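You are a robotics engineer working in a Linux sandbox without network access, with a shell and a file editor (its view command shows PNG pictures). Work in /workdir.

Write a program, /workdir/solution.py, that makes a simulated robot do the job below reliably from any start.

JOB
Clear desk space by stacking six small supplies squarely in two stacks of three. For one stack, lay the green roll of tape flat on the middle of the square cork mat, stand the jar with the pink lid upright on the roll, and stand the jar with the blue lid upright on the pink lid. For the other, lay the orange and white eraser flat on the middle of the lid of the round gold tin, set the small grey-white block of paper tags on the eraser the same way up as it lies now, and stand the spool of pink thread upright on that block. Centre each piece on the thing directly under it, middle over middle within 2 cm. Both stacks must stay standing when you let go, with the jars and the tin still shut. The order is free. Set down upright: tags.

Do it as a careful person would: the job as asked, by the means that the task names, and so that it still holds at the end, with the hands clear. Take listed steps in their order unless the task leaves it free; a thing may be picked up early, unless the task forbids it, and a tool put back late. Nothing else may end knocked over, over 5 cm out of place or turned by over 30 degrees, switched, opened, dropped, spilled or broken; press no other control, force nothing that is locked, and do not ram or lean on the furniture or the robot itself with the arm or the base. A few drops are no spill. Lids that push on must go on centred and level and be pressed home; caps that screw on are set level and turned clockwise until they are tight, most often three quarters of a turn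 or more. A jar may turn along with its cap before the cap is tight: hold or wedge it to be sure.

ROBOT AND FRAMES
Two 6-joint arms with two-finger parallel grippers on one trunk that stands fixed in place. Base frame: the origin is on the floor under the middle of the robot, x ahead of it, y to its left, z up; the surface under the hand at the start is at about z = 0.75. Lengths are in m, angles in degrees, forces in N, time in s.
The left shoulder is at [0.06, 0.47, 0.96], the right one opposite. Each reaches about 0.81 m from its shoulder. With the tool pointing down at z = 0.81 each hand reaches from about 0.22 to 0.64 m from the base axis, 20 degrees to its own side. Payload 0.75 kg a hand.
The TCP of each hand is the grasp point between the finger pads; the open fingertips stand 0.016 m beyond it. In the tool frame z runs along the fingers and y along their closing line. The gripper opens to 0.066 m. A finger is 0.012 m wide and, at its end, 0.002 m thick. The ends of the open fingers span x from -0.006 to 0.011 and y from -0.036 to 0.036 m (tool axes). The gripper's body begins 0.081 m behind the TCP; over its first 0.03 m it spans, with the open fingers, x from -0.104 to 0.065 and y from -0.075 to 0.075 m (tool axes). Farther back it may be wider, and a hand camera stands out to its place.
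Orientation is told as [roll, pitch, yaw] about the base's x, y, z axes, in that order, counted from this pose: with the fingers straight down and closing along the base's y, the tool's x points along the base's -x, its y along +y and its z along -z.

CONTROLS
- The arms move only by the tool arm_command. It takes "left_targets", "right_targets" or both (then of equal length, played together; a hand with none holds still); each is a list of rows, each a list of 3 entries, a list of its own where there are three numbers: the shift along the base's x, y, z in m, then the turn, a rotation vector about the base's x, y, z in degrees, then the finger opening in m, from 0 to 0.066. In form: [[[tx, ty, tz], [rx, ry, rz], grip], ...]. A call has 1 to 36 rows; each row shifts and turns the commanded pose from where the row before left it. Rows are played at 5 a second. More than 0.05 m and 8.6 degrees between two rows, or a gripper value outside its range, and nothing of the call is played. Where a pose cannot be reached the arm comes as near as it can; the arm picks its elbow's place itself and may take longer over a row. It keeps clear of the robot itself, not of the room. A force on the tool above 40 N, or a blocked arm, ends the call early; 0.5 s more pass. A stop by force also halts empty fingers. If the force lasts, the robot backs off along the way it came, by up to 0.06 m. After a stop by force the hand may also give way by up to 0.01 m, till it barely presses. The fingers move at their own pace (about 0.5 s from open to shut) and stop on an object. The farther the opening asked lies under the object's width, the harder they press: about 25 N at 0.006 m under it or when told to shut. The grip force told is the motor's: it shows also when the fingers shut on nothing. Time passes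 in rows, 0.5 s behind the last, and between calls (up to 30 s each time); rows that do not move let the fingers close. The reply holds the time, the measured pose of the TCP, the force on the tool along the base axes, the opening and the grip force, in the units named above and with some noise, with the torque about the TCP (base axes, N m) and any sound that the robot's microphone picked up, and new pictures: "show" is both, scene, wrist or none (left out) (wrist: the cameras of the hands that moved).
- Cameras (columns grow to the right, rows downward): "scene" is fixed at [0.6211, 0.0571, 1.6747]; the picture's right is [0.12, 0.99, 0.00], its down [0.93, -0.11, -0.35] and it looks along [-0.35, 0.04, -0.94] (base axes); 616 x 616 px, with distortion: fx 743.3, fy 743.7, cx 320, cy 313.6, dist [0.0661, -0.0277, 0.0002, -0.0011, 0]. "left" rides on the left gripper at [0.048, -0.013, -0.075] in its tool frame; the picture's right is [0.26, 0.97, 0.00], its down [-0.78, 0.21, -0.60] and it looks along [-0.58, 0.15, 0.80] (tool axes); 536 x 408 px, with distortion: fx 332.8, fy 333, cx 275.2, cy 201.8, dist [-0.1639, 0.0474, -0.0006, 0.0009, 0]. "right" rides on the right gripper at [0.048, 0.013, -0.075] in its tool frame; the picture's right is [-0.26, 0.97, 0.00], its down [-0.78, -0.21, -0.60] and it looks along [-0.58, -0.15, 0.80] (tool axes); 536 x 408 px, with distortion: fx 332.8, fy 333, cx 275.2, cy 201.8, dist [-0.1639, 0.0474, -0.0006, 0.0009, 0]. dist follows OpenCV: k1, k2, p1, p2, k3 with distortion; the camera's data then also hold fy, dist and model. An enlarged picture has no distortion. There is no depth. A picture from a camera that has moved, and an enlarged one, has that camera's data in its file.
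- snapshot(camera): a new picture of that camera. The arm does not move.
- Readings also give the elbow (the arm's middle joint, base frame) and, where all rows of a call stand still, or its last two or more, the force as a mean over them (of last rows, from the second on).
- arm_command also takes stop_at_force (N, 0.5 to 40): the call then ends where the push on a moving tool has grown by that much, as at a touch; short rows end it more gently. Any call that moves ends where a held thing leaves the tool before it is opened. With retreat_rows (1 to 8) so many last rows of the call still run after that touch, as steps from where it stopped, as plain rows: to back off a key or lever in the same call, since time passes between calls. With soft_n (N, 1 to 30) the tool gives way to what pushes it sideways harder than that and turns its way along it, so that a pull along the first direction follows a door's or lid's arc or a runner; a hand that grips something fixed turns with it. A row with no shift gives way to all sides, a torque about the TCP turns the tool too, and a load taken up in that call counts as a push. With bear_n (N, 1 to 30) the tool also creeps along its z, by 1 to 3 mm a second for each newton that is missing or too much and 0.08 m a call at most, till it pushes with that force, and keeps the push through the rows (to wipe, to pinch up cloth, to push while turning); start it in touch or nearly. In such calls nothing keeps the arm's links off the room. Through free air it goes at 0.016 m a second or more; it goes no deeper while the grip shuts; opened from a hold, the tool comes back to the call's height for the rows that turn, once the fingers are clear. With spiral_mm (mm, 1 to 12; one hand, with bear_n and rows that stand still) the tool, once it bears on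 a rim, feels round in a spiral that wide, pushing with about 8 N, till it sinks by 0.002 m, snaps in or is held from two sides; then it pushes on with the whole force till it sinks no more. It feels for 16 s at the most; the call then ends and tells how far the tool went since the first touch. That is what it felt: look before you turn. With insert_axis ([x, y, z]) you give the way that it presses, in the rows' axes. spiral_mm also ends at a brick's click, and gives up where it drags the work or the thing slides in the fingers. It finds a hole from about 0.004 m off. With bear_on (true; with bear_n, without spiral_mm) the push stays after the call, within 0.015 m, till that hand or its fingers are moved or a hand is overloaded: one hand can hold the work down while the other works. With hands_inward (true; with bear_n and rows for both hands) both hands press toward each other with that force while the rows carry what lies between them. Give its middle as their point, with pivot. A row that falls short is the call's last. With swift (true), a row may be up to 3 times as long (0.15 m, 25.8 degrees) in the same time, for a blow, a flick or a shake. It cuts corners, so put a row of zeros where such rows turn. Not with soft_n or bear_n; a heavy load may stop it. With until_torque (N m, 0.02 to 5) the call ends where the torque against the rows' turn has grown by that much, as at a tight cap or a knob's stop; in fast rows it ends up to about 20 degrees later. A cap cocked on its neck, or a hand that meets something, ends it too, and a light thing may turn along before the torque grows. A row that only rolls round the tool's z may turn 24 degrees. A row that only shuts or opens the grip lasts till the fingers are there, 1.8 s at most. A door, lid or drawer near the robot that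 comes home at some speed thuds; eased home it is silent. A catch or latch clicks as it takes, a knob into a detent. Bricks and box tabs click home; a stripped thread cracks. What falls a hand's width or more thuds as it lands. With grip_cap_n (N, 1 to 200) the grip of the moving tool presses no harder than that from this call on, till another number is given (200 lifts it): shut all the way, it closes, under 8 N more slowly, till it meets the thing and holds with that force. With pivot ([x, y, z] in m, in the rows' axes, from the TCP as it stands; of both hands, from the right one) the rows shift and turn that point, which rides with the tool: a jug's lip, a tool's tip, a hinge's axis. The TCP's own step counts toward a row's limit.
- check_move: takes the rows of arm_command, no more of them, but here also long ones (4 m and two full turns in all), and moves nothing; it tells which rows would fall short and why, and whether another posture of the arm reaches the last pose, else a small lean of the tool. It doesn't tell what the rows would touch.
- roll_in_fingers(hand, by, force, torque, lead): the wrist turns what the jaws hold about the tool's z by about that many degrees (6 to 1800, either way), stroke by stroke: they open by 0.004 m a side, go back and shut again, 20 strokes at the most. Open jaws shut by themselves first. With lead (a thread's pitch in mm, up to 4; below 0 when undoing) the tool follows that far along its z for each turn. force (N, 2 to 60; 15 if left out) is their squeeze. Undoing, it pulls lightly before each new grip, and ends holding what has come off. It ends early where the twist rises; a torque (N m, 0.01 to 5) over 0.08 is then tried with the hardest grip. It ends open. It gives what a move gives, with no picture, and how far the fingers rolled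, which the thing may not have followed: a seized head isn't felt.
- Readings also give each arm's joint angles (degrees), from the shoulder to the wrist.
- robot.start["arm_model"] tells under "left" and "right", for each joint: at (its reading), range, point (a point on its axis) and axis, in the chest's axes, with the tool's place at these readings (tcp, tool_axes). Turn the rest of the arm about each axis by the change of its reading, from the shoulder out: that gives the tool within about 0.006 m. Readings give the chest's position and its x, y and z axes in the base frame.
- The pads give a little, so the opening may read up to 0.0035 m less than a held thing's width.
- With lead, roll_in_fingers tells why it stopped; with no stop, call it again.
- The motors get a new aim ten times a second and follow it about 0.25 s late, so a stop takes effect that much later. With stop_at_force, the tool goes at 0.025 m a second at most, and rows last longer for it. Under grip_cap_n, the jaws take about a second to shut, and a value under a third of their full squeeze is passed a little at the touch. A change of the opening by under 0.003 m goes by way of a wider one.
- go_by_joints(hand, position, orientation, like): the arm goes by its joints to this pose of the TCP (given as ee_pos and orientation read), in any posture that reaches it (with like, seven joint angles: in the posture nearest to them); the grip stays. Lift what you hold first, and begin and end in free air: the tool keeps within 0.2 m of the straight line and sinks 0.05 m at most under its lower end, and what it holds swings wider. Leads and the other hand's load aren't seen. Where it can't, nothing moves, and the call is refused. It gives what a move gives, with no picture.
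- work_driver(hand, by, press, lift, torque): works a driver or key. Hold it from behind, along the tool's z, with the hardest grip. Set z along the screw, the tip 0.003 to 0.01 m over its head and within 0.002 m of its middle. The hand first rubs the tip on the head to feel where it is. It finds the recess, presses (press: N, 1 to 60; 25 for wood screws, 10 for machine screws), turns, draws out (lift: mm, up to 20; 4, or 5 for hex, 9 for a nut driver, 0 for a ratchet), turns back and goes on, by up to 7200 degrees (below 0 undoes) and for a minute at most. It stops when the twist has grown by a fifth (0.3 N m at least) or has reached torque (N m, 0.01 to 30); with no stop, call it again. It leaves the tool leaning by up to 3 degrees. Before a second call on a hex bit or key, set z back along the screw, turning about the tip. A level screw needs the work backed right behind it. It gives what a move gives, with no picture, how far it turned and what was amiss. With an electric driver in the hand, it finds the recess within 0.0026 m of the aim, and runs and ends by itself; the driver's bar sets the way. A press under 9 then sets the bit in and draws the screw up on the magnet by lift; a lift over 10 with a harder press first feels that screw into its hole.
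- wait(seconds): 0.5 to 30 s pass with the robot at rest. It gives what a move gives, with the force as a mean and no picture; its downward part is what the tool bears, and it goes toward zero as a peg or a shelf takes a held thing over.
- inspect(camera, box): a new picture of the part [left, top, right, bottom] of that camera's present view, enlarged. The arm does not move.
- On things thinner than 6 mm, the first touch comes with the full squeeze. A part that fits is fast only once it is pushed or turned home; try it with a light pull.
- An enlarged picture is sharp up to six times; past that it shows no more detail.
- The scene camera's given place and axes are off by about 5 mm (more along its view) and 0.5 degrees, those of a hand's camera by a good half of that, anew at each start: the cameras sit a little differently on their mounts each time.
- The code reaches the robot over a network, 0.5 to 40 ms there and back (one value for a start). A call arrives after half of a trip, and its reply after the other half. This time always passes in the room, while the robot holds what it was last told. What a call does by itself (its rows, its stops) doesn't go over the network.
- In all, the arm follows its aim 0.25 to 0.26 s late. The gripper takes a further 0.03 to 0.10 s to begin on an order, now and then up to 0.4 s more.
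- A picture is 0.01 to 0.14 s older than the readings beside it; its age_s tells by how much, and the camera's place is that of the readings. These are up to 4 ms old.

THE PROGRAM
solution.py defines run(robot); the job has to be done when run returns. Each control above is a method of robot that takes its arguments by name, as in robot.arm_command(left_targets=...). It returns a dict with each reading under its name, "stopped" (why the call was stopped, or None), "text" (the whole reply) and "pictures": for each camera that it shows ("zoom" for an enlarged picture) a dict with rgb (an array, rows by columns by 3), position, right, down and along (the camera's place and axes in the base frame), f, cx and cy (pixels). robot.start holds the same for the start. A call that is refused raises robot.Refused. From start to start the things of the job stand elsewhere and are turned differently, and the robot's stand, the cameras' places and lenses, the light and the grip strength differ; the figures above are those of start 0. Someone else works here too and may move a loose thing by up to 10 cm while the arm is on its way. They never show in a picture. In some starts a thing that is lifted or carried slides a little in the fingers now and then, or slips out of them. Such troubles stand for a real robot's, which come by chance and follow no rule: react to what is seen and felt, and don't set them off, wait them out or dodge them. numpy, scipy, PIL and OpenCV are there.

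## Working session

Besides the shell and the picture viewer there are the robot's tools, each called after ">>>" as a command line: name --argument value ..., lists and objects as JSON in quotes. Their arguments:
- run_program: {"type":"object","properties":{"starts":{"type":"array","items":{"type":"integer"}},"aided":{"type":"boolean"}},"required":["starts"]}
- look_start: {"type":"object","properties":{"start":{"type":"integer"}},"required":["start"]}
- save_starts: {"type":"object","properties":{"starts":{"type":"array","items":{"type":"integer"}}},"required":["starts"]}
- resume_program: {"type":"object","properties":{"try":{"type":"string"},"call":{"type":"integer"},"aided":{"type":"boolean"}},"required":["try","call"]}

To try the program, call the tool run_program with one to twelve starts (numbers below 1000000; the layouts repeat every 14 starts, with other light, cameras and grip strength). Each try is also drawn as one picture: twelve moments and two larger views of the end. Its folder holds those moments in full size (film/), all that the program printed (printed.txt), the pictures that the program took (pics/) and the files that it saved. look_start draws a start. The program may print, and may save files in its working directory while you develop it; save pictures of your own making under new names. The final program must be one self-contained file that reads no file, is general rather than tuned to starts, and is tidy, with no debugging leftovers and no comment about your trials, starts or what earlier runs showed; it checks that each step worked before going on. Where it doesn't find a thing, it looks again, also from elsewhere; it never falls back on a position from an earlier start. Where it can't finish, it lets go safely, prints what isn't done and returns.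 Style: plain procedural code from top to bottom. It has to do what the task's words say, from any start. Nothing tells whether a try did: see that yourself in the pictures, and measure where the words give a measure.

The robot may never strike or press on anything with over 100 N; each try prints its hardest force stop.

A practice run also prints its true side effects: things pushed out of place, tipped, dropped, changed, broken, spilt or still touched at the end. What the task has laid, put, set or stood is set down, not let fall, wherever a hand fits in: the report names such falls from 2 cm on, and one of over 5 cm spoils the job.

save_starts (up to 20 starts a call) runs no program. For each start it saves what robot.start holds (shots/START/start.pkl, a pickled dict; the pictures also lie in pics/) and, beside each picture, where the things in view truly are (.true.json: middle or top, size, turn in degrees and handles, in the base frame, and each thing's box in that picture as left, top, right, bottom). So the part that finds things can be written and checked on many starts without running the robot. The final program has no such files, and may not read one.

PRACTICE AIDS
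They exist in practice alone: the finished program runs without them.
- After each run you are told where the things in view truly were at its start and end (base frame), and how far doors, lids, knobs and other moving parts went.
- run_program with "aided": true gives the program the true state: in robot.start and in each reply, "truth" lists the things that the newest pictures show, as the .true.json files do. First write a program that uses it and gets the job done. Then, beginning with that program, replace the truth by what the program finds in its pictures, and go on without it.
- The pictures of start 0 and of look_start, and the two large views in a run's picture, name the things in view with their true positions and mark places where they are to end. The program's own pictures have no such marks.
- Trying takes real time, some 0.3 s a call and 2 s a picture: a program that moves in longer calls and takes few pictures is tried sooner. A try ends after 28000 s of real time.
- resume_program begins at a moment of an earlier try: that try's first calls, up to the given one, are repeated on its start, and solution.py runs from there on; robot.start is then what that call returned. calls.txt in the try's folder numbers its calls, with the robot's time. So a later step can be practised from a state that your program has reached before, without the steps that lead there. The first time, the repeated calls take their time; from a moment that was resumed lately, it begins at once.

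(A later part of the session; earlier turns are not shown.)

```bash
cd /workdir/dev; cat src/10_things.py src/20_vision.py
```

```text
"""Stack six desk supplies in two stacks of three.

The scene camera maps the desk by fitting a simple solid model of each thing to the picture.
The hand cameras fit the same models to learn where the fingers truly are and how a held thing
sits in them. Each piece is taken, carried and set down by touch, and looked at again afterwards.
"""
import itertools

import cv2
import numpy as np
from scipy.linalg import block_diag
from scipy.spatial.transform import Rotation

# ---------------------------------------------------------------- the things

DESK_Z = 0.75
DESK_AREA = ((0.16, 0.72), (-0.48, 0.58))
UP = np.array([0.0, 0.0, 1.0])
STACKS = (("mat", "tape", "pink jar", "blue jar"), ("tin", "eraser", "tags", "spool"))


def disc(radius, low, high, top, side, hole=0.0, rings=()):
    """An upright cylinder with the colours of its ends and side, and circles seen on its ends."""
    return dict(radius=radius, low=low, high=high, top=top, side=side, hole=hole, rings=rings)


def block(x_from, x_to, width, high, top, side=None):
    """A box that lies along the thing's x, with the colours of its top and its sides."""
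    return dict(radius=None, low=0.0, high=high, top=top, side=side,
                middle=np.array([(x_from + x_to) / 2, 0, high / 2]),
                half=np.array([x_to - x_from, width, high]) / 2)


# A thing's frame has its origin in the middle of its foot. Glass has no colour.
PARTS = {
    "mat": [block(-0.075, 0.075, 0.15, 0.0055, "gold")],
    "tape": [disc(0.031, 0, 0.019, "green", "green", hole=0.017, rings=(0.017, 0.02))],
    "pink jar": [disc(0.028, 0, 0.062, None, None), disc(0.0262, 0.066, 0.0795, "pink", "pink")],
    "blue jar": [disc(0.024, 0, 0.052, None, None), disc(0.0213, 0.056, 0.0695, "blue", "blue")],
    "tin": [disc(0.035, 0, 0.014, None, None), disc(0.0368, 0.014, 0.0335, "shiny", "gold", rings=(0.034,))],
    "eraser": [block(-0.03, 0.0088, 0.022, 0.012, "orange"), block(0.0088, 0.0305, 0.021, 0.0115, "white")],
    "tags": [block(-0.025, 0.025, 0.022, 0.024, "white", "white")],
    "spool": [disc(0.014, 0, 0.004, "white", None), disc(0.012, 0.004, 0.039, None, "pink"),
              disc(0.014, 0.039, 0.043, "white", None, rings=(0.0033,))],
}
HEIGHT = {name: max(part["high"] for part in parts) for name, parts in PARTS.items()}


# ---------------------------------------------------------------- geometry

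def unit(vectors):
    return vectors / np.maximum(np.linalg.norm(vectors, axis=-1, keepdims=True), 1e-12)


def turn(rotation_vector):
    return Rotation.from_rotvec(rotation_vector).as_matrix()


def turn_vector(rotation):
    return Rotation.from_matrix(rotation).as_rotvec()


def about(axis, degrees):
    return Rotation.from_euler(axis, degrees, degrees=True).as_matrix()


def pose_of(position, rotation=np.eye(3)):
    pose = np.eye(4)
    pose[:3, :3], pose[:3, 3] = rotation, position
    return pose


def inverse(pose):
    return pose_of(-pose[:3, 3] @ pose[:3, :3], pose[:3, :3].T)


def to_world(pose, points):
    return points @ pose[:3, :3].T + pose[:3, 3]


def to_local(pose, points):
    return (points - pose[:3, 3]) @ pose[:3, :3]


def shifted(pose, shift):
    return pose_of(pose[:3, 3] + shift, pose[:3, :3])


def at_height(pose, height):
    return shifted(pose, UP * (height - pose[2, 3]))


def heading(pose):
    return np.degrees(np.arctan2(pose[1, 0], pose[0, 0]))


def is_upright(pose):
    return pose[2, 2] > 0.9


def nudged(pose, step, pivot):
    """The pose shifted by step[:3] and turned by step[3:] about the pivot."""
    rotation = turn(step[3:])
    return pose_of(pivot + step[:3] + rotation @ (pose[:3, 3] - pivot), rotation @ pose[:3, :3])


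def step_between(start, end):
    """The shift and the rotation vector that lead from one pose to another."""
    return np.r_[end[:3, 3] - start[:3, 3], turn_vector(end[:3, :3] @ start[:3, :3].T)]


def without(things, name):
    return {other: pose for other, pose in things.items() if other != name}


def middle_of(name, pose):
    return to_world(pose, UP * HEIGHT[name] / 2)


def top_of(name, pose):
    return to_world(pose, UP * HEIGHT[name])


def span_of(name, pose):
    """The heights of the thing's lowest and highest point."""
    heights = to_world(pose, MODELS[name]["hull"])[:, 2]
    return heights.min(), heights.max()


def is_round(name):
    return bool(PARTS[name][0]["radius"])


def resting_pose(name, level, upright):
    """The thing standing or lying on its side at this level, with its middle over the base frame's origin."""
    if upright:
        return pose_of(UP * level)
    return pose_of((-HEIGHT[name] / 2, 0, level + PARTS[name][0]["radius"]), about("y", 90))


def distance_to(name, pose, points):
    """How far the points lie from the thing's surface; negative inside it."""
    local = to_local(pose, points)
    nearest = np.inf
    for part in PARTS[name]:
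        if part["radius"]:
            radial = np.hypot(local[..., 0], local[..., 1])
            across = np.maximum(radial - part["radius"], part["hole"] - radial if part["hole"] else -1.0)
            gaps = np.stack([across, np.maximum(local[..., 2] - part["high"], part["low"] - local[..., 2])], -1)
        else:
            gaps = np.abs(local - part["middle"]) - part["half"]
        nearest = np.minimum(nearest, np.linalg.norm(np.maximum(gaps, 0), axis=-1) + np.minimum(gaps.max(-1), 0))
    return nearest


def has_room(name, pose, things):
    """Whether the thing can be at this pose without reaching into another."""
    points = to_world(pose, MODELS[name]["hull"] * [0.7, 0.7, 1]) + UP * 0.0027
    return all(np.mean(distance_to(other, things[other], points) < -0.002) < 0.05 for other in things)


def disc_samples(part):
    """Edge samples (point, tangent, both faces' normals) and face samples (point, normal, colour)."""
    edges, faces = [], []
    radius, inner = part["radius"], max(part["rings"]) if part["hole"] else 0.2 * part["radius"]
    for k, angle in enumerate(np.arange(36) * np.pi / 18):
        out = np.array([np.cos(angle), np.sin(angle), 0])
        for z, normal in ((part["high"], UP), (part["low"], -UP)):
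            edges.append((out * radius + UP * z, np.cross(UP, out), normal, out))
            edges += [(out * ring + UP * z, np.cross(UP, out), normal, normal)
                      for ring in part["rings"] if ring > 0.01 or k % 4 == 0]
            faces.append((out * (inner + (radius - inner) * (0.3 + 0.2 * (k % 3))) + UP * z, normal, part["top"]))
        z = part["low"] + (part["high"] - part["low"]) * (0.25 + 0.25 * (k % 3))
        faces.append((out * radius + UP * z, out, part["side"]))
    return edges, faces


def block_samples(part):
    """As disc_samples, for a box."""
    edges, faces = [], []
    axes, half = np.eye(3), part["half"]
    for a, b, c in ((0, 1, 2), (1, 2, 0), (2, 0, 1)):
        count = int(np.clip(half[a] / 0.0017, 1, 28))
        for sign_b, sign_c in itertools.product((-1, 1), repeat=2):
            edges += [(part["middle"] + half * (t * axes[a] + sign_b * axes[b] + sign_c * axes[c]),
                       axes[a], sign_b * axes[b], sign_c * axes[c]) for t in np.linspace(-1, 1, count + 2)[1:-1]]
        shares = np.linspace(-0.9, 0.9, 9) if half.max() > 0.05 else np.linspace(-0.65, 0.65, 4)
        for sign, s, t in itertools.product((-1, 1), shares, shares):
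            faces.append((part["middle"] + half * (sign * axes[a] + s * axes[b] + t * axes[c]),
                          sign * axes[a], part["top" if a == 2 else "side"]))
    return edges, faces


def model_of(name):
    edges, faces, hull = [], [], []
    for part in PARTS[name]:
        more_edges, more_faces = disc_samples(part) if part["radius"] else block_samples(part)
        hull += [edge[0] for edge in more_edges]
        edges += more_edges if part["top"] else []
        faces += [face for face in more_faces if face[2]]
    return dict(edges=np.array(edges), faces=np.array([face[:2] for face in faces]),
                colours=np.array([face[2] for face in faces]), hull=np.array(hull))


MODELS = {name: model_of(name) for name in PARTS}


# ---------------------------------------------------------------- pictures

def view_of(picture):
    """A picture freed of distortion, with its camera's pose and a mask of the pixels that count."""
    rgb = np.ascontiguousarray(picture["rgb"], np.uint8)
    lens = np.array([[picture["f"], 0, picture["cx"]], [0, picture.get("fy", picture["f"]), picture["cy"]], [0, 0, 1]])
    dist = np.array(picture["dist"], float) if "dist" in picture else np.zeros(5)
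    pad = 50 if dist[0] < -0.05 else 4
    wide = lens + np.array([[0, 0, pad], [0, 0, pad], [0, 0, 0]])
    rows, columns = rgb.shape[:2]
    u, v = cv2.initUndistortRectifyMap(lens, dist, None, wide, (columns + 2 * pad, rows + 2 * pad), cv2.CV_32F)
    axes = turn(turn_vector(np.array([picture["right"], picture["down"], picture["along"]], float).T))
    image = cv2.remap(rgb.astype(np.float32), u, v, cv2.INTER_LINEAR, borderMode=cv2.BORDER_REPLICATE)
    return dict(image=cv2.GaussianBlur(image, (0, 0), 0.7), lens=wide, pose=pose_of(picture["position"], axes),
                free=(u > 2) & (v > 2) & (u < columns - 3) & (v < rows - 3), maps={})


def project(view, points):
    seen = to_local(view["pose"], points) @ view["lens"].T
    return seen[..., :2] / np.maximum(seen[..., 2:], 1e-4)


def pixel_values(layer, pixels):
    columns = np.clip(pixels[..., 0] + 0.5, 0, layer.shape[1] - 1).astype(int)
    rows = np.clip(pixels[..., 1] + 0.5, 0, layer.shape[0] - 1).astype(int)
    return layer[rows, columns]


def pixels_per_metre(view, point):
    return view["lens"][0, 0] / max(to_local(view["pose"], point)[2], 0.03)


def edge_normals(view, points, tangents):
    along = unit(project(view, points + 1e-4 * tangents) - project(view, points))
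    return np.stack([-along[..., 1], along[..., 0]], -1)


def ramp(values, zero, one):
    return np.clip((values - zero) / (one - zero), 0, 1)


def colour_map(view, colour):
    """For each pixel, from 0 to 1, how well it matches the named colour."""
    if colour not in view["maps"]:
        hue, saturation, value = cv2.split(cv2.cvtColor(view["image"] / 255, cv2.COLOR_RGB2HSV))
        glare = ramp(value, 0.88, 0.97)

        def tint(middle, width, least_saturation, least_value):
            return (ramp(np.abs((hue - middle + 180) % 360 - 180) - 20 * glare, width + 6, width)
                    * ramp(saturation * (1 + 1.6 * glare), least_saturation - 0.1, least_saturation)
                    * ramp(value, 0.6 * least_value, least_value))

        bright = ramp(saturation, 0.36, 0.26) * ramp(value - saturation, 0.1, 0.3)
        gold = tint(32, 13, 0.4, 0.16)
        view["maps"].update(green=tint(110, 42, 0.25, 0.09), blue=tint(222, 22, 0.27, 0.09),
                            pink=tint(345, 22, 0.24, 0.2), orange=tint(23, 9, 0.5, 0.3), gold=gold,
                            white=ramp(saturation, 0.5, 0.42) * (0.55 + 0.45 * bright),
                            shiny=np.maximum(gold, ramp(value, 0.75, 0.9)))
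    return view["maps"][colour]


def edge_map(view, blur):
    """For each pixel, the doubled direction of its edge as a complex number, of length 1 at a clear edge."""
    blur = 1.5 ** np.clip(np.round(np.log(blur) / np.log(1.5)), -1, 4)
    if blur not in view["maps"]:
        image = cv2.GaussianBlur(view["image"], (0, 0), blur)
        scale = 2.5 * np.hypot(blur, 1.0) / 8 / (image.mean(2, keepdims=True) + 30)
        slope = (cv2.Sobel(image, cv2.CV_32F, 1, 0) + 1j * cv2.Sobel(image, cv2.CV_32F, 0, 1)) * scale
        view["maps"][blur] = ((slope ** 2).mean(2) / ((np.abs(slope) ** 2).mean(2) + 0.12 ** 2)).astype(np.complex64)
    return view["maps"][blur]


def unhidden(points, eye, things):
    """Which of the points no thing hides from the eye."""
    rays = unit(eye - points)
    steps = np.r_[np.arange(0.0015, 0.03, 0.0015), np.arange(0.03, 0.2, 0.005)]
    trail = points[:, None] + rays[:, None] * steps[:, None]
    shown = np.ones(len(points), bool)
    for name, pose in things.items():
        near = np.linalg.norm(np.cross(middle_of(name, pose) - points, rays), axis=1) < 0.055
        if name != "mat" and near.any():
            shown[near] &= distance_to(name, pose, trail[near]).min(1) > -0.0003
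    return shown


def outline(view, name, pose, things):
    """The edges and coloured faces of a thing that should show from this camera."""
    model, eye = MODELS[name], to_local(pose, view["pose"][:3, 3])
    edges, faces = model["edges"], model["faces"]
    edges = edges[np.einsum("ijk,ik->ij", edges[:, 2:], eye - edges[:, 0]).max(1) > 0, :2]
    for part in PARTS[name]:
        if part["radius"] and part["side"] and np.hypot(*eye[:2]) > 1.2 * part["radius"]:
            count = int((part["high"] - part["low"]) * np.hypot(*unit(eye)[:2]) / 0.003)
            for sign, z in itertools.product((-1, 1), np.linspace(part["low"], part["high"], count + 2)[1:-1]):
                angle = np.arctan2(eye[1], eye[0]) + sign * np.arccos(part["radius"] / np.hypot(*eye[:2]))
                edges = np.r_[edges, [[(part["radius"] * np.cos(angle), part["radius"] * np.sin(angle), z), UP]]]
    facing = (faces[:, 1] * unit(eye - faces[:, 0])).sum(1)
    points = to_world(pose, np.r_[edges[:, 0], faces[:, 0]])
    own = unhidden(points, view["pose"][:3, 3], {name: pose}) & np.r_[np.ones(len(edges), bool), facing > 0.25]
    shown = own & unhidden(points, view["pose"][:3, 3], {n: p for n, p in things.items() if n != name})
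    edge_shown, face_shown = shown[:len(edges)], shown[len(edges):]
    return dict(edges=points[:len(edges)][edge_shown], tangents=edges[edge_shown, 1] @ pose[:3, :3].T,
                faces=points[len(edges):][face_shown], colours=model["colours"][face_shown],
                facing=facing[face_shown], whole=max(own[:len(edges)].sum(), 1))


def colour_match(view, shape, shifts):
    """For each shift of the outline, how well its faces show their colours; the worst colour counts most."""
    pixels = project(view, shape["faces"] + shifts[:, None])
    weights = pixel_values(view["free"], pixels) * shape["facing"] ** 2
    match = 0.6 + 0.4 * np.minimum(weights.sum(1), 1.0)
    for colour in set(shape["colours"]):
        own = shape["colours"] == colour
        hits = (pixel_values(colour_map(view, colour), pixels[:, own]) * weights[:, own]).sum(1)
        match = match * (hits + 1) / (weights[:, own].sum(1) + 1)
    return match


def best_shift(view, name, pose, shifts, tolerance, things):
    """Of the shifts of this pose, the one that best matches the picture: (score, pose)."""
    shape = outline(view, name, pose, things)
    if len(shape["edges"]) < 8:
        return 0.0, pose
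    lengths = np.linalg.norm(shifts, axis=1)
    colour = colour_match(view, shape, shifts) * (1 - 0.25 * lengths / lengths.max())
    likely = colour >= 0.5 * colour.max()
    shifts, colour = shifts[likely], colour[likely]
    pixels = project(view, shape["edges"] + shifts[:, None])
    normals = edge_normals(view, shape["edges"], shape["tangents"]) @ [1, -1j]
    layer = edge_map(view, 0.6 * tolerance * pixels_per_metre(view, middle_of(name, pose)))
    free = pixel_values(view["free"], pixels)
    agreement = ((pixel_values(layer, pixels) * normals ** 2).real * free).sum(1)
    scores = colour * agreement / (0.8 * free.sum(1) + 0.2 * len(normals))
    return scores.max(), shifted(pose, shifts[scores.argmax()])


def find_edges(view, pixels, normals, reach, dark_inside=False):
    """How many pixels along each normal the clearest edge nearby lies, and whether there is one."""
    steps = np.arange(-np.ceil(reach) - 1, np.ceil(reach) + 1.1, 0.5)
    trail = (pixels[:, None] + normals[:, None] * steps[:, None]).astype(np.float32)
    sideways = (normals[:, None, ::-1] * [1, -1]).astype(np.float32)
    profile = sum(cv2.remap(view["image"], trail + k * sideways, None, cv2.INTER_LINEAR) for k in (-1, 0, 1)) / 3
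    slope = profile[:, 2:] - profile[:, :-2]
    strength = np.maximum(slope[..., 0], 0) if dark_inside else np.sqrt((slope ** 2).mean(2))
    before, here, after = strength[:, :-2], strength[:, 1:-1], strength[:, 2:]
    peaks = (here >= before) & (here > after) & (here > 2.0)
    best = (peaks * np.sqrt(here) * np.exp(-(steps[2:-2] / reach) ** 2)).argmax(1)
    before, here, after, found = (layer[np.arange(len(best)), best] for layer in (before, here, after, peaks))
    return steps[2:-2][best] + 0.25 * found * (before - after) / np.minimum(before - 2 * here + after, -1e-6), found


def edge_equations(view, points, tangents, reach, dark_inside=False):
    """For edge points in view: the points, how their pixel moves with them, their miss and its weight."""
    pixels = project(view, points)
    free = pixel_values(view["free"], pixels)
    points, pixels = points[free], pixels[free]
    if not len(points):
        return points, points, np.zeros(0), np.zeros(0)
    normals = edge_normals(view, points, tangents[free])
    misses, found = find_edges(view, pixels, normals, reach, dark_inside)
    slopes = np.stack([((project(view, points + 1e-5 * axis) - pixels) * normals).sum(1) / 1e-5
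                       for axis in np.eye(3)], 1)
    return points, slopes, misses, found / (1 + (misses / (0.4 * reach)) ** 2)


def fit(view, things, slacks, camera_slack=np.zeros((6, 0)), pivot=np.zeros(3), first_reach=0.003):
    """Moves the things named in slacks, and the camera about the pivot, till their edges meet the picture's.

    A slack is a matrix whose columns are the likely errors of a pose, each a shift and a rotation vector.
    Returns the moved things, how much of each of the camera's errors was found, and that amount's covariance.
    """
    things, names, count = dict(things), list(slacks), camera_slack.shape[1]
    spread = block_diag(camera_slack, *slacks.values())
    total = np.zeros(spread.shape[1])
    for k, reach in enumerate(np.geomspace(first_reach, 0.0009, 9)):
        if k % 5 == 0:
            shapes = {n: (outline(view, n, things[n], things), inverse(things[n])) for n in names}
        matrix, vector = np.eye(len(total)), -total
        for i, name in enumerate(names):
            shape, middle = shapes[name][0], middle_of(name, things[name])
            moved = things[name] @ shapes[name][1]
            scale = pixels_per_metre(view, middle)
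            points, slopes, misses, weights = edge_equations(
                view, to_world(moved, shape["edges"]), shape["tangents"] @ moved[:3, :3].T, max(reach * scale, 1.5))
            rows = np.zeros((len(points), len(spread)))
            rows[:, :6] = -np.c_[slopes, np.cross(points - pivot, slopes)]
            rows[:, 6 * i + 6:6 * i + 12] = np.c_[slopes, np.cross(points - middle, slopes)]
            rows, weights = rows @ spread, weights / (1 + (0.0007 * scale) ** 2)
            matrix, vector = matrix + rows.T @ (rows * weights[:, None]), vector + rows.T @ (weights * misses)
        change = np.linalg.solve(matrix, vector)
        total += change
        steps = (spread @ change).reshape(-1, 6)
        view["pose"] = nudged(view["pose"], steps[0], pivot)
        for name, step in zip(names, steps[1:]):
            things[name] = nudged(things[name], step, middle_of(name, things[name]))
    return things, total[:count], np.linalg.inv(matrix)[:count, :count]


def likeness(view, name, pose, things):
    """How well the picture shows the thing at this pose, and what share of it is in sight; both 0 to 1."""
    shape = outline(view, name, pose, things)
    reach = max((0.0025 if name == "mat" else 0.0012) * pixels_per_metre(view, middle_of(name, pose)), 1.8)
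    points, _, misses, weights = edge_equations(view, shape["edges"], shape["tangents"], reach)
    if len(points) < 8:
        return 0.0, 0.0
    free = pixel_values(view["free"], project(view, shape["edges"]))
    normals = edge_normals(view, points, shape["tangents"][free])
    lengths = np.linalg.norm(np.cross(shape["tangents"][free], unit(points - view["pose"][:3, 3])), axis=1)
    direction = pixel_values(edge_map(view, 0.7), project(view, points) + normals * misses[:, None])
    aligned = (direction * (normals @ [1, -1j]) ** 2).real > 0.7 * np.abs(direction)
    hits = (weights > 0) & (np.abs(misses) < 0.65 * reach) & aligned
    colour = colour_match(view, shape, np.zeros((1, 3)))[0]
    return np.average(hits, weights=lengths ** 2 + 0.01) * np.sqrt(colour), len(points) / shape["whole"]


def level_shifts(radius, step):
    count = int(np.ceil(radius / step))
    return np.array([(x * step, y * step, 0) for x, y in itertools.product(range(-count, count + 1), repeat=2)])


SLIDING = np.diag([0.01, 0.01, 0, 0, 0, 0.2])
MAP_STEP = 0.0015
TURNS_TO_TRY = {"mat": range(0, 90, 2), "eraser": range(0, 360, 6), "tags": range(0, 180, 6)}


def first(pair):
    return pair[0]


def from_above(view, height):
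    """The view as it would be from high over the desk, if all that it shows lay at this height."""
    x, y = np.meshgrid(*[np.arange(low, high, MAP_STEP) for low, high in DESK_AREA], indexing="ij")
    pixels = project(view, np.stack([x, y, np.full(x.shape, height)], -1)).clip(-9000, 9000).astype(np.float32)
    return dict(image=cv2.remap(view["image"], pixels, None, cv2.INTER_LINEAR, borderMode=cv2.BORDER_REPLICATE),
                pose=pose_of((x[0, 0], y[0, 0], height + 20), [[0, 1, 0], [1, 0, 0], [0, 0, -1]]),
                lens=np.diag([20 / MAP_STEP, 20 / MAP_STEP, 1]), free=pixel_values(view["free"], pixels), maps={})


def sums_around(layer, offsets, weights):
    """For each pixel, the weighted sum of the layer's values at these offsets from it."""
    offsets = offsets.round().astype(int)
    size = np.abs(offsets).max()
    kernel = np.zeros((2 * size + 1,) * 2, np.float32)
    np.add.at(kernel, (offsets[:, 1] + size, offsets[:, 0] + size), weights)
    return cv2.filter2D(layer.astype(np.float32), -1, kernel, borderType=cv2.BORDER_CONSTANT)


def match_map(top_view, name, centred):
    """For each pixel of a view from above, how well the thing would match there by its edges and colours."""
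    shape, free = outline(top_view, name, shifted(centred, top_view["pose"][:3, 3] * [1, 1, 0]), {}), top_view["free"]
    offsets, layer = project(top_view, shape["edges"]), edge_map(top_view, 1.0) * free
    directions = (edge_normals(top_view, shape["edges"], shape["tangents"]) @ [1, 1j]) ** 2
    match = sums_around(layer.real, offsets, directions.real) + sums_around(layer.imag, offsets, directions.imag)
    match /= 0.6 * sums_around(free, offsets, 1) + 0.4 * len(offsets)
    for colour in set(shape["colours"]):
        offsets = project(top_view, shape["faces"][shape["colours"] == colour])
        match *= sums_around(colour_map(top_view, colour) * free, offsets, 1) / (sums_around(free, offsets, 1) + 1)
    return match


def rated(view, name, pose, things, reach, share_needed=0.4):
    """Slides the pose onto the picture's edges: (how surely the thing is there, pose)."""
    pose = fit(view, {**things, name: pose}, {name: SLIDING}, first_reach=reach)[0][name]
    match, share = likeness(view, name, pose, things)
    return match * ramp(share, share_needed - 0.3, share_needed), pose


def best_heading(view, name, pose, things):
    """A fallen thing's pose, turned about its coloured part and shifted to where it best matches the picture."""
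    pivot = to_world(pose, MODELS[name]["faces"][:, 0].mean(0))
    poses = [nudged(pose, np.r_[0, 0, 0, UP * angle], pivot) for angle in np.radians(range(0, 360, 15))]
    return max((best_shift(view, name, each, level_shifts(0.016, 0.0016), 0.0016, things) for each in poses), key=first)[1]


def search(view, name, resting, things):
    """The likeliest places of the thing, at the height and attitude of the resting pose: (sureness, pose)."""
    upright, middle = is_upright(resting), middle_of(name, resting)
    top_view = from_above(view, span_of(name, resting)[1] if upright else middle[2])
    poses = [pose_of(0, about("z", angle)) @ shifted(resting, -middle * [1, 1, 0])
             for angle in TURNS_TO_TRY.get(name, (0,) if upright else range(0, 360, 8))]
    matches = np.array([match_map(top_view, name, pose) for pose in poses])
    best, found = matches.max(0), []
    for _ in range(8 if upright else 2):
        row, column = np.unravel_index(best.argmax(), best.shape)
        if best[row, column] < 0.06:
            break
        cv2.circle(best, (int(column), int(row)), 16, 0, -1)
        place = top_view["pose"][:3, 3] * [1, 1, 0] + MAP_STEP * np.array([row, column, 0])
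        pose = shifted(poses[matches[:, row, column].argmax()], place)
        if not upright:
            pose = best_heading(view, name, pose, things)
        if not upright or has_room(name, pose, things):
            pose = best_shift(view, name, pose, level_shifts(0.003, 0.001), 0.001, things)[1]
            found.append(rated(view, name, pose, things, 0.003, 0.7))
    return sorted(found, key=first, reverse=True)
```

```bash
cd /workdir/dev; cat src/30_arm.py src/40_hand_camera.py
```

```text
# ---------------------------------------------------------------- the arms

FULL_OPENING = 0.066
FINGERS_DOWN = np.diag([-1.0, 1.0, -1.0])
JOINTS = [0, 1, 3, 4, 5, 6]
ROW_LIMITS = np.array([0.048, np.radians(8.4)])

# What the motors' readings may be off by: each joint's zero, the sag of shoulder and elbow, a shift, a turn.
ERROR_SPREAD = np.r_[np.radians([1.5, 1.5, 2, 3.5, 3.5, 3.5, 2, 2]), 0.01, 0.01, 0.006, np.radians([0.7, 0.7, 0.7])]


def read_pose(reply, hand):
    return pose_of(reply[hand + "_ee_pos"], about("xyz", reply[hand + "_orientation"]) @ FINGERS_DOWN)


def arm_of(start, hand):
    """All that is known of an arm. Its lag is how far each joint's command lies beyond its reading."""
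    model, chest = start["arm_model"][hand], pose_of(start["chest position"], np.array(start["chest axes"]).T)
    angles = np.radians(model["at"])[JOINTS]
    return dict(hand=hand, side=1 if hand == "left" else -1, home=read_pose(start, hand), zero=angles,
                points=to_world(chest, np.array(model["point"])[JOINTS]), limits=np.radians(model["range"])[JOINTS],
                axes=unit(np.array(model["axis"])[JOINTS] @ chest[:3, :3].T),
                angles=angles, lag=np.radians([0, -1.25, 0, 0, 0, 0]),
                errors=np.zeros(len(ERROR_SPREAD)), doubt=np.diag(ERROR_SPREAD ** 2), last_look=None,
                opening=FULL_OPENING, width=start[hand + "_grip_width"], mount=None, held=None, failures=[], heard="")


def forward(arm, angles):
    """The tool's pose as the motors read it, and how it shifts and turns with each joint."""
    carried, points, axes = np.eye(4), [], []
    for point, axis, rotation in zip(arm["points"], arm["axes"], turn(arm["axes"] * (angles - arm["zero"])[:, None])):
        points.append(to_world(carried, point))
        axes.append(carried[:3, :3] @ axis)
        carried = carried @ pose_of(point - rotation @ point, rotation)
    pose = carried @ arm["home"]
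    return pose, np.hstack([np.cross(axes, pose[:3, 3] - points), axes]).T


def error_effects(jacobian):
    """How each error of ERROR_SPREAD shifts and turns the tool."""
    return np.hstack([jacobian, jacobian[:, 1:3] * jacobian[2, 1:3], np.eye(6)])


def tool_pose(arm):
    """Where the tool truly is, as far as that is known."""
    pose, jacobian = forward(arm, arm["angles"])
    return nudged(pose, error_effects(jacobian) @ arm["errors"], pose[:3, 3])


def angles_for(arm, goal, angles, errors):
    """The joint angles near the given ones at which an arm with these errors has its tool at the goal."""
    for _ in range(30):
        pose, jacobian = forward(arm, angles)
        miss = step_between(nudged(pose, error_effects(jacobian) @ errors, pose[:3, 3]), goal)
        if np.abs(miss).max() < 3e-5:
            break
        change = np.linalg.solve(jacobian.T @ jacobian + 1e-4 * np.eye(6), jacobian.T @ miss)
        angles = np.clip(angles + change / max(1, np.abs(change).max() / 0.4), *arm["limits"].T)
    return angles


def dragging_lag(arm, angles, change):
    """The lag at which each joint overcomes its friction in the direction of the change."""
    lever = abs(forward(arm, angles)[1][2, 1])
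    return np.radians(np.where(change > 0, [0.18, -0.35, 0.3, 0.1, 0.3, 0.25],
                               [-0.18, -0.95 - 3.4 * lever, -0.5, -0.1, -0.3, -0.25]))


def path_between(start, goal, pace):
    """Poses a row apart that ease from start to goal, at most the pace in m apart."""
    ends = np.array([np.r_[pose[:3, 3], Rotation.from_matrix(pose[:3, :3] @ FINGERS_DOWN).as_euler("xyz", degrees=True)]
                     for pose in (start, goal)])
    way = ends[1] - ends[0]
    count = int(1.6 * max(np.linalg.norm(way[:3]) / pace, np.linalg.norm(way[3:]) / 7)) + 1
    shares = (1 - np.cos(np.linspace(0, np.pi, count + 1)[1:])) / 2
    return [pose_of(row[:3], about("xyz", row[3:]) @ FINGERS_DOWN) for row in ends[0] + shares[:, None] * way]


def rows_for(step, opening):
    count = int(np.max(np.linalg.norm(step.reshape(2, 3), axis=1) / ROW_LIMITS)) + 1
    return [[(step[:3] / count).tolist(), np.degrees(step[3:] / count).tolist(), float(opening)]] * count


def play(robot, arm, rows, command, **options):
    """Plays rows that end at the commanded joint angles, and takes in the readings. Returns the last reply."""
    hand = arm["hand"]
    for k in range(0, len(rows), 36):
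        reply = robot.arm_command(**{hand + "_targets": rows[k:k + 36]}, **options)
        if cut_short(reply):
            break
    arm["angles"] = angles_for(arm, read_pose(reply, hand), np.radians(reply[hand + "_joint angles"])[JOINTS],
                               np.zeros(len(ERROR_SPREAD)))
    arm["lag"], arm["width"] = command - arm["angles"], reply[hand + "_grip_width"]
    arm["heard"] += str(reply.get("heard", ""))
    return reply


def cut_short(reply):
    return bool(reply["stopped"]) or "short" in reply["text"]


def move(robot, arm, goal, pace=0.03):
    """Moves the tool straight to the goal, leading each joint by its friction. Tells whether nothing stopped it."""
    angles, lag, stroke = arm["angles"], arm["lag"], np.zeros(6)
    command, rows, stages = forward(arm, angles + lag)[0], [], []
    for pose in path_between(tool_pose(arm), goal, pace):
        change = angles_for(arm, pose, angles, arm["errors"]) - angles
        angles, stroke = angles + change, np.where(stroke * change > 0, stroke + change, change)
        missing = dragging_lag(arm, angles, change) - lag
        lag = lag + missing * (1 - np.exp(-(change / np.where(missing * change > 0, 0.0018, 0.02)) ** 2))
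        stages.append((angles, lag))
        previous, command = command, forward(arm, angles + lag)[0]
        rows += rows_for(step_between(previous, command), arm["opening"])
    if cut_short(play(robot, arm, rows, angles + lag)):
        arm["lag"] = min(stages, key=lambda stage: np.linalg.norm(stage[0] - arm["angles"]))[1]
        return False
    surplus = arm["lag"] - lag
    arm["lag"] = arm["lag"] - 0.4 * surplus * ((stroke - surplus) * np.sign(stroke) > 0.004)
    return True


def settle(robot, arm, goal, tolerance=0.0014):
    """Moves to the goal and corrects what friction leaves over. Tells whether the tool got there."""
    for _ in range(4):
        miss = step_between(tool_pose(arm), goal)
        if np.linalg.norm(miss * [1, 1, 0.5, 0.03, 0.03, 0.03]) < tolerance:
            break
        if not move(robot, arm, goal, 0.012):
            return False
    return np.linalg.norm(step_between(tool_pose(arm), goal)[:3]) < 0.005


def set_command(robot, arm, command):
    step = step_between(forward(arm, arm["angles"] + arm["lag"])[0], forward(arm, command)[0])
    play(robot, arm, rows_for(step, arm["opening"]), command)


def push(robot, arm, shift):
    """Shifts the command of a tool that rests on something, so that it presses harder that way."""
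    command = arm["angles"] + arm["lag"]
    goal = shifted(forward(arm, command)[0], shift)
    set_command(robot, arm, angles_for(arm, goal, command, np.zeros(len(ERROR_SPREAD))))


def unload(robot, arm):
    """Takes the push out of the joints, so that the tool stays put when it lets go."""
    lags = [dragging_lag(arm, arm["angles"], np.full(6, way)) for way in (-1, 1)]
    set_command(robot, arm, arm["angles"] + np.mean(lags, axis=0))


def hold_still(robot, arm, rows=1, **options):
    return play(robot, arm, rows_for(np.zeros(6), arm["opening"]) * rows, arm["angles"] + arm["lag"], **options)


def set_fingers(robot, arm, opening, rows=1):
    arm["opening"] = float(np.clip(opening, 0, FULL_OPENING))
    hold_still(robot, arm, rows)


# ---------------------------------------------------------------- the hand cameras

PINCH = np.array([0.0036, 0.0, 0.0157])  # midway between the fingertips, in the tool frame

# Corners of the finger on the tool's +y side, with y counted from its pad. The first five run along its outline.
FINGER = np.array([(0.0153, 0.0173, -0.019), (0.0087, 0.0012, 0.0157), (0.0087, 0, 0.0157), (-0.0015, 0, 0.0157),
                   (-0.0242, 0.0063, -0.048), (-0.032, 0.0085, -0.07), (-0.032, 0.042, -0.07),
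                   (0.02, 0.032, -0.05), (0.02, 0.0055, -0.045)])
KNUCKLE = np.array([(x, y, z) for y in (0.005, 0.03) for x, z in ((0.03, -0.049), (0.031, -0.06), (0.015, -0.075))])

LANDMARK_SLACK = np.diag([0.002, 0.002, 0.0006, 0.012, 0.012, 0.04])
SEEN = 0.4  # the least likeness at which a thing counts as seen where it is expected


def finger_points(points, opening, side):
    return (points + [0, opening / 2, 0]) * [1, side, 1]


def mask_out(view, points):
    """Takes the pixels between the points out of those that count."""
    covered = np.zeros(view["free"].shape, np.uint8)
    pixels = np.clip(project(view, points), -9000, 9000).round().astype(np.int32)
    cv2.fillConvexPoly(covered, cv2.convexHull(pixels), 1)
    view["free"] = view["free"] & (cv2.dilate(covered, np.ones((9, 9), np.uint8)) == 0)


def camera_mount(replies, hand):
    """The hand camera's pose in the tool frame, from where the empty fingers show in these replies' pictures."""
    views = [view_of(reply["pictures"][hand]) for reply in replies]
    view = dict(views[-1], image=np.max([each["image"] for each in views], axis=0))
    view["pose"] = inverse(read_pose(replies[-1], hand)) @ view["pose"]
    points, tangents = [], []
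    for side in (-1, 1):
        corners = finger_points(FINGER, replies[-1][hand + "_grip_width"], side)
        for i, count in ((0, 14), (2, 7), (3, 20)):
            points += list(np.linspace(corners[i], corners[i + 1], count + 2)[1:-1])
            tangents += [side * unit(corners[i + 1] - corners[i])] * count
    points, tangents = np.array(points), np.array(tangents)

    shifts = np.concatenate([level_shifts(0.008, 0.0006) + UP * z for z in np.arange(-0.015, 0.016, 0.0012)])
    shifts = shifts @ view["pose"][:3, :3].T
    pixels, normals = project(view, points - shifts[:, None]), edge_normals(view, points, tangents)
    red = view["image"][..., 0]
    dark = np.percentile(pixel_values(red, project(view, points) - 12 * normals), 60)
    red = np.clip(red, dark + 10, dark + 50)
    contrast = (pixel_values(red, pixels + 3 * normals) - pixel_values(red, pixels - 3 * normals)).mean(1)
    view["pose"] = shifted(view["pose"], shifts[contrast.argmax()])
    for reach in (5, 4, 3, 3):
        _, slopes, misses, weights = edge_equations(view, points, tangents, reach, dark_inside=True)
        matrix = slopes.T @ (slopes * weights[:, None]) + np.eye(3) / 0.002 ** 2
        view["pose"] = shifted(view["pose"], -np.linalg.solve(matrix, slopes.T @ (weights * misses)))
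    return view["pose"]


def in_sight(view, things):
    """The names of the things of which enough shows in the picture to go by."""
    near = [name for name, pose in things.items() if 0.04 < to_local(view["pose"], middle_of(name, pose))[2] < 0.5]
    return [name for name in near if likeness(view, name, things[name], things)[1] > 0.25]


def rough_errors(view, things, slack, pivot):
    """How much of each of the camera's errors the most things agree on, each sought by itself in the picture."""
    sightings = []
    for name in in_sight(view, things):
        middle = middle_of(name, things[name])
        across = np.linalg.svd([middle - view["pose"][:3, 3]])[2][1:]
        effect = -np.c_[across, np.cross(middle - pivot, across)] @ slack
        radius = 3 * np.linalg.norm(effect, 2) + 0.006
        step = max(radius / 20, 0.001)
        score, pose = best_shift(view, name, things[name], level_shifts(radius, step)[:, :2] @ across, step, things)
        noise = 0.002 + step / 2
        sightings.append((score, effect / noise, across @ (pose - things[name])[:3, 3] / noise))
    best = (0.0, np.zeros(slack.shape[1]))
    for count in range(len(sightings)):
        for chosen in itertools.combinations(sightings, count + 1):
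            scores, effects, shifts = zip(*chosen)
            effects, shifts = np.vstack(effects), np.hstack(shifts)
            amounts = np.linalg.solve(effects.T @ effects + np.eye(slack.shape[1]), effects.T @ shifts)
            strain = amounts @ amounts + np.sum((effects @ amounts - shifts) ** 2)
            best = max(best, (20 * ramp(np.array(scores), 0.05, 0.4).sum() - strain, amounts), key=first)
    return best[1]


def fine_errors(view, things, slack, pivot, rough):
    """Refines rough amounts of the camera's errors by the things that show: (merit, amounts, covariance, things)."""
    camera = nudged(view["pose"], slack @ rough, pivot)
    names = in_sight(dict(view, pose=camera), things)
    while names:
        moved, reach = dict(view, pose=camera), np.clip(np.linalg.norm(slack[:3], 2), 0.004, 0.008)
        fitted, fine, covariance = fit(moved, things, dict.fromkeys(names, LANDMARK_SLACK), slack, pivot, reach)
        matches = {name: likeness(moved, name, fitted[name], fitted) for name in names}
        names = [name for name in names if matches[name][0] > SEEN]
        if len(names) == len(matches):
            merit = sum(30 * (match - 0.3) * np.sqrt(share) for match, share in matches.values())
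            return merit - 0.4 * np.sum((rough + fine) ** 2), rough + fine, covariance, fitted, moved["pose"]
    return (0.0,)


def register(view, arm, things):
    """Corrects the arm's errors and the places of the things in sight by the picture."""
    tool, effects = tool_pose(arm), error_effects(forward(arm, arm["angles"])[1])
    travel = 0 if arm["last_look"] is None else np.linalg.norm(arm["angles"] - arm["last_look"])
    doubt = arm["doubt"].copy()
    doubt[-6:, -6:] += np.diag(np.repeat([0.0005 + 0.002 * travel, 0.002 + 0.006 * travel], 3) ** 2)
    root = np.linalg.cholesky(doubt)
    slack, pivot = effects @ root, tool[:3, 3]
    best = max((fine_errors(view, things, slack, pivot, rough)
                for rough in (np.zeros(len(root)), rough_errors(view, things, slack, pivot))), key=first)
    if best[0] <= 0:
        return
    _, amounts, covariance, fitted, view["pose"] = best
    arm.update(errors=arm["errors"] + root @ amounts, doubt=root @ covariance @ root.T, last_look=arm["angles"])
    arm["errors"][-6:] += step_between(tool_pose(arm), view["pose"] @ inverse(arm["mount"]))
    for name, pose in things.items():
        step = np.r_[middle_of(name, fitted[name]) - middle_of(name, pose), step_between(pose, fitted[name])[3:]]
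        things[name] = nudged(pose, step * [1, 1, 0, 0, 0, 1], middle_of(name, pose))


def hand_view(robot, arm):
    """A new picture of the hand's camera, in which the fingers don't count."""
    view, tool = view_of(hold_still(robot, arm, show="wrist")["pictures"][arm["hand"]]), tool_pose(arm)
    view["pose"] = tool @ arm["mount"]
    for corners, side in itertools.product((FINGER, KNUCKLE), (-1, 1)):
        mask_out(view, to_world(tool, finger_points(corners, arm["width"], side)))
    return view


def marks_on(view, name, pose):
    """The clear edges that the picture shows on a thing: their points in its frame, and their directions."""
    layer = edge_map(view, 1.5) * view["free"]
    pixels = 3 * np.argwhere(np.abs(layer[::3, ::3]) > 0.25)[:, ::-1]
    rays = unit(np.c_[pixels, np.ones(len(pixels))] @ np.linalg.inv(view["lens"]).T)
    trail = to_world(view["pose"], rays[:, None] * np.arange(0.04, 0.17, 0.0015)[:, None])
    gaps = np.maximum(distance_to(name, pose, trail), 0)
    hit = gaps.min(1) < 0.0015
    return to_local(pose, trail[hit, gaps.argmin(1)[hit]]), pixel_values(layer, pixels[hit])


def in_hand(arm):
    """The held thing's pose in the tool frame."""
    return nudged(arm["as_taken"], arm["slide"], PINCH)


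def best_slide(view, arm, around, count, step, blur):
    """Of the slides and tips near the given one, that at which the held thing's marks best show: (score, slide)."""
    (points, directions), camera = arm["marks"], dict(view, pose=arm["mount"])
    layer, choices = edge_map(view, blur) * view["free"], []
    shifts = around[:3] + level_shifts(count * step, step)[:, [0, 2, 1]]
    for tip in around[4] + 30 * step * np.arange(-count, count + 1):
        tipped = to_world(nudged(arm["as_taken"], np.array([0, 0, 0, 0, tip, 0]), PINCH), points)
        scores = (pixel_values(layer, project(camera, tipped + shifts[:, None])) @ directions.conj()).real
        scores = (scores + 10) / (1 + 15 * np.linalg.norm(shifts, axis=1) + abs(tip))
        choices.append((scores.max(), np.r_[shifts[scores.argmax()], 0, tip, 0]))
    return max(choices, key=first)


def follow_held(view, arm):
    """Finds how far the held thing has slid and tipped between the fingers. A long slide has to show clearly."""
    short = best_slide(view, arm, arm["slide"], 5, 0.0007, 1.5)
    long = best_slide(view, arm, best_slide(view, arm, np.zeros(6), 8, 0.002, 3.4)[1], 4, 0.0007, 1.5)
    arm["slide"] = long[1] if long[0] > 1.15 * short[0] else short[1]


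def look(robot, arm, things):
    """Takes a hand picture and brings what is known of the arm and the things in line with it."""
    view = hand_view(robot, arm)
    if arm["held"]:
        follow_held(view, arm)
        mask_out(view, to_world(tool_pose(arm) @ in_hand(arm), MODELS[arm["held"]]["hull"]))
    register(view, arm, things)
    return view


def is_gone(view, things, name):
    """Whether the picture shows much of the thing's place and nothing like it there."""
    match, share = likeness(view, name, things[name], things)
    return share > 0.35 and match < 0.2


def spot(view, things, name, radius=0.012):
    """Tells whether the picture shows the thing about where it is expected, and corrects its place."""
    others = without(things, name)
    nearby = best_shift(view, name, things[name], level_shifts(radius, 0.001), 0.001, others)[1]
    here, there = (rated(view, name, pose, others, 0.002) for pose in (things[name], nearby))
    sureness, pose = there if there[0] > here[0] + 0.1 else here
    if sureness < (SEEN if is_upright(pose) else 0.7 * SEEN):
        return False
    things[name] = pose
    return True
```

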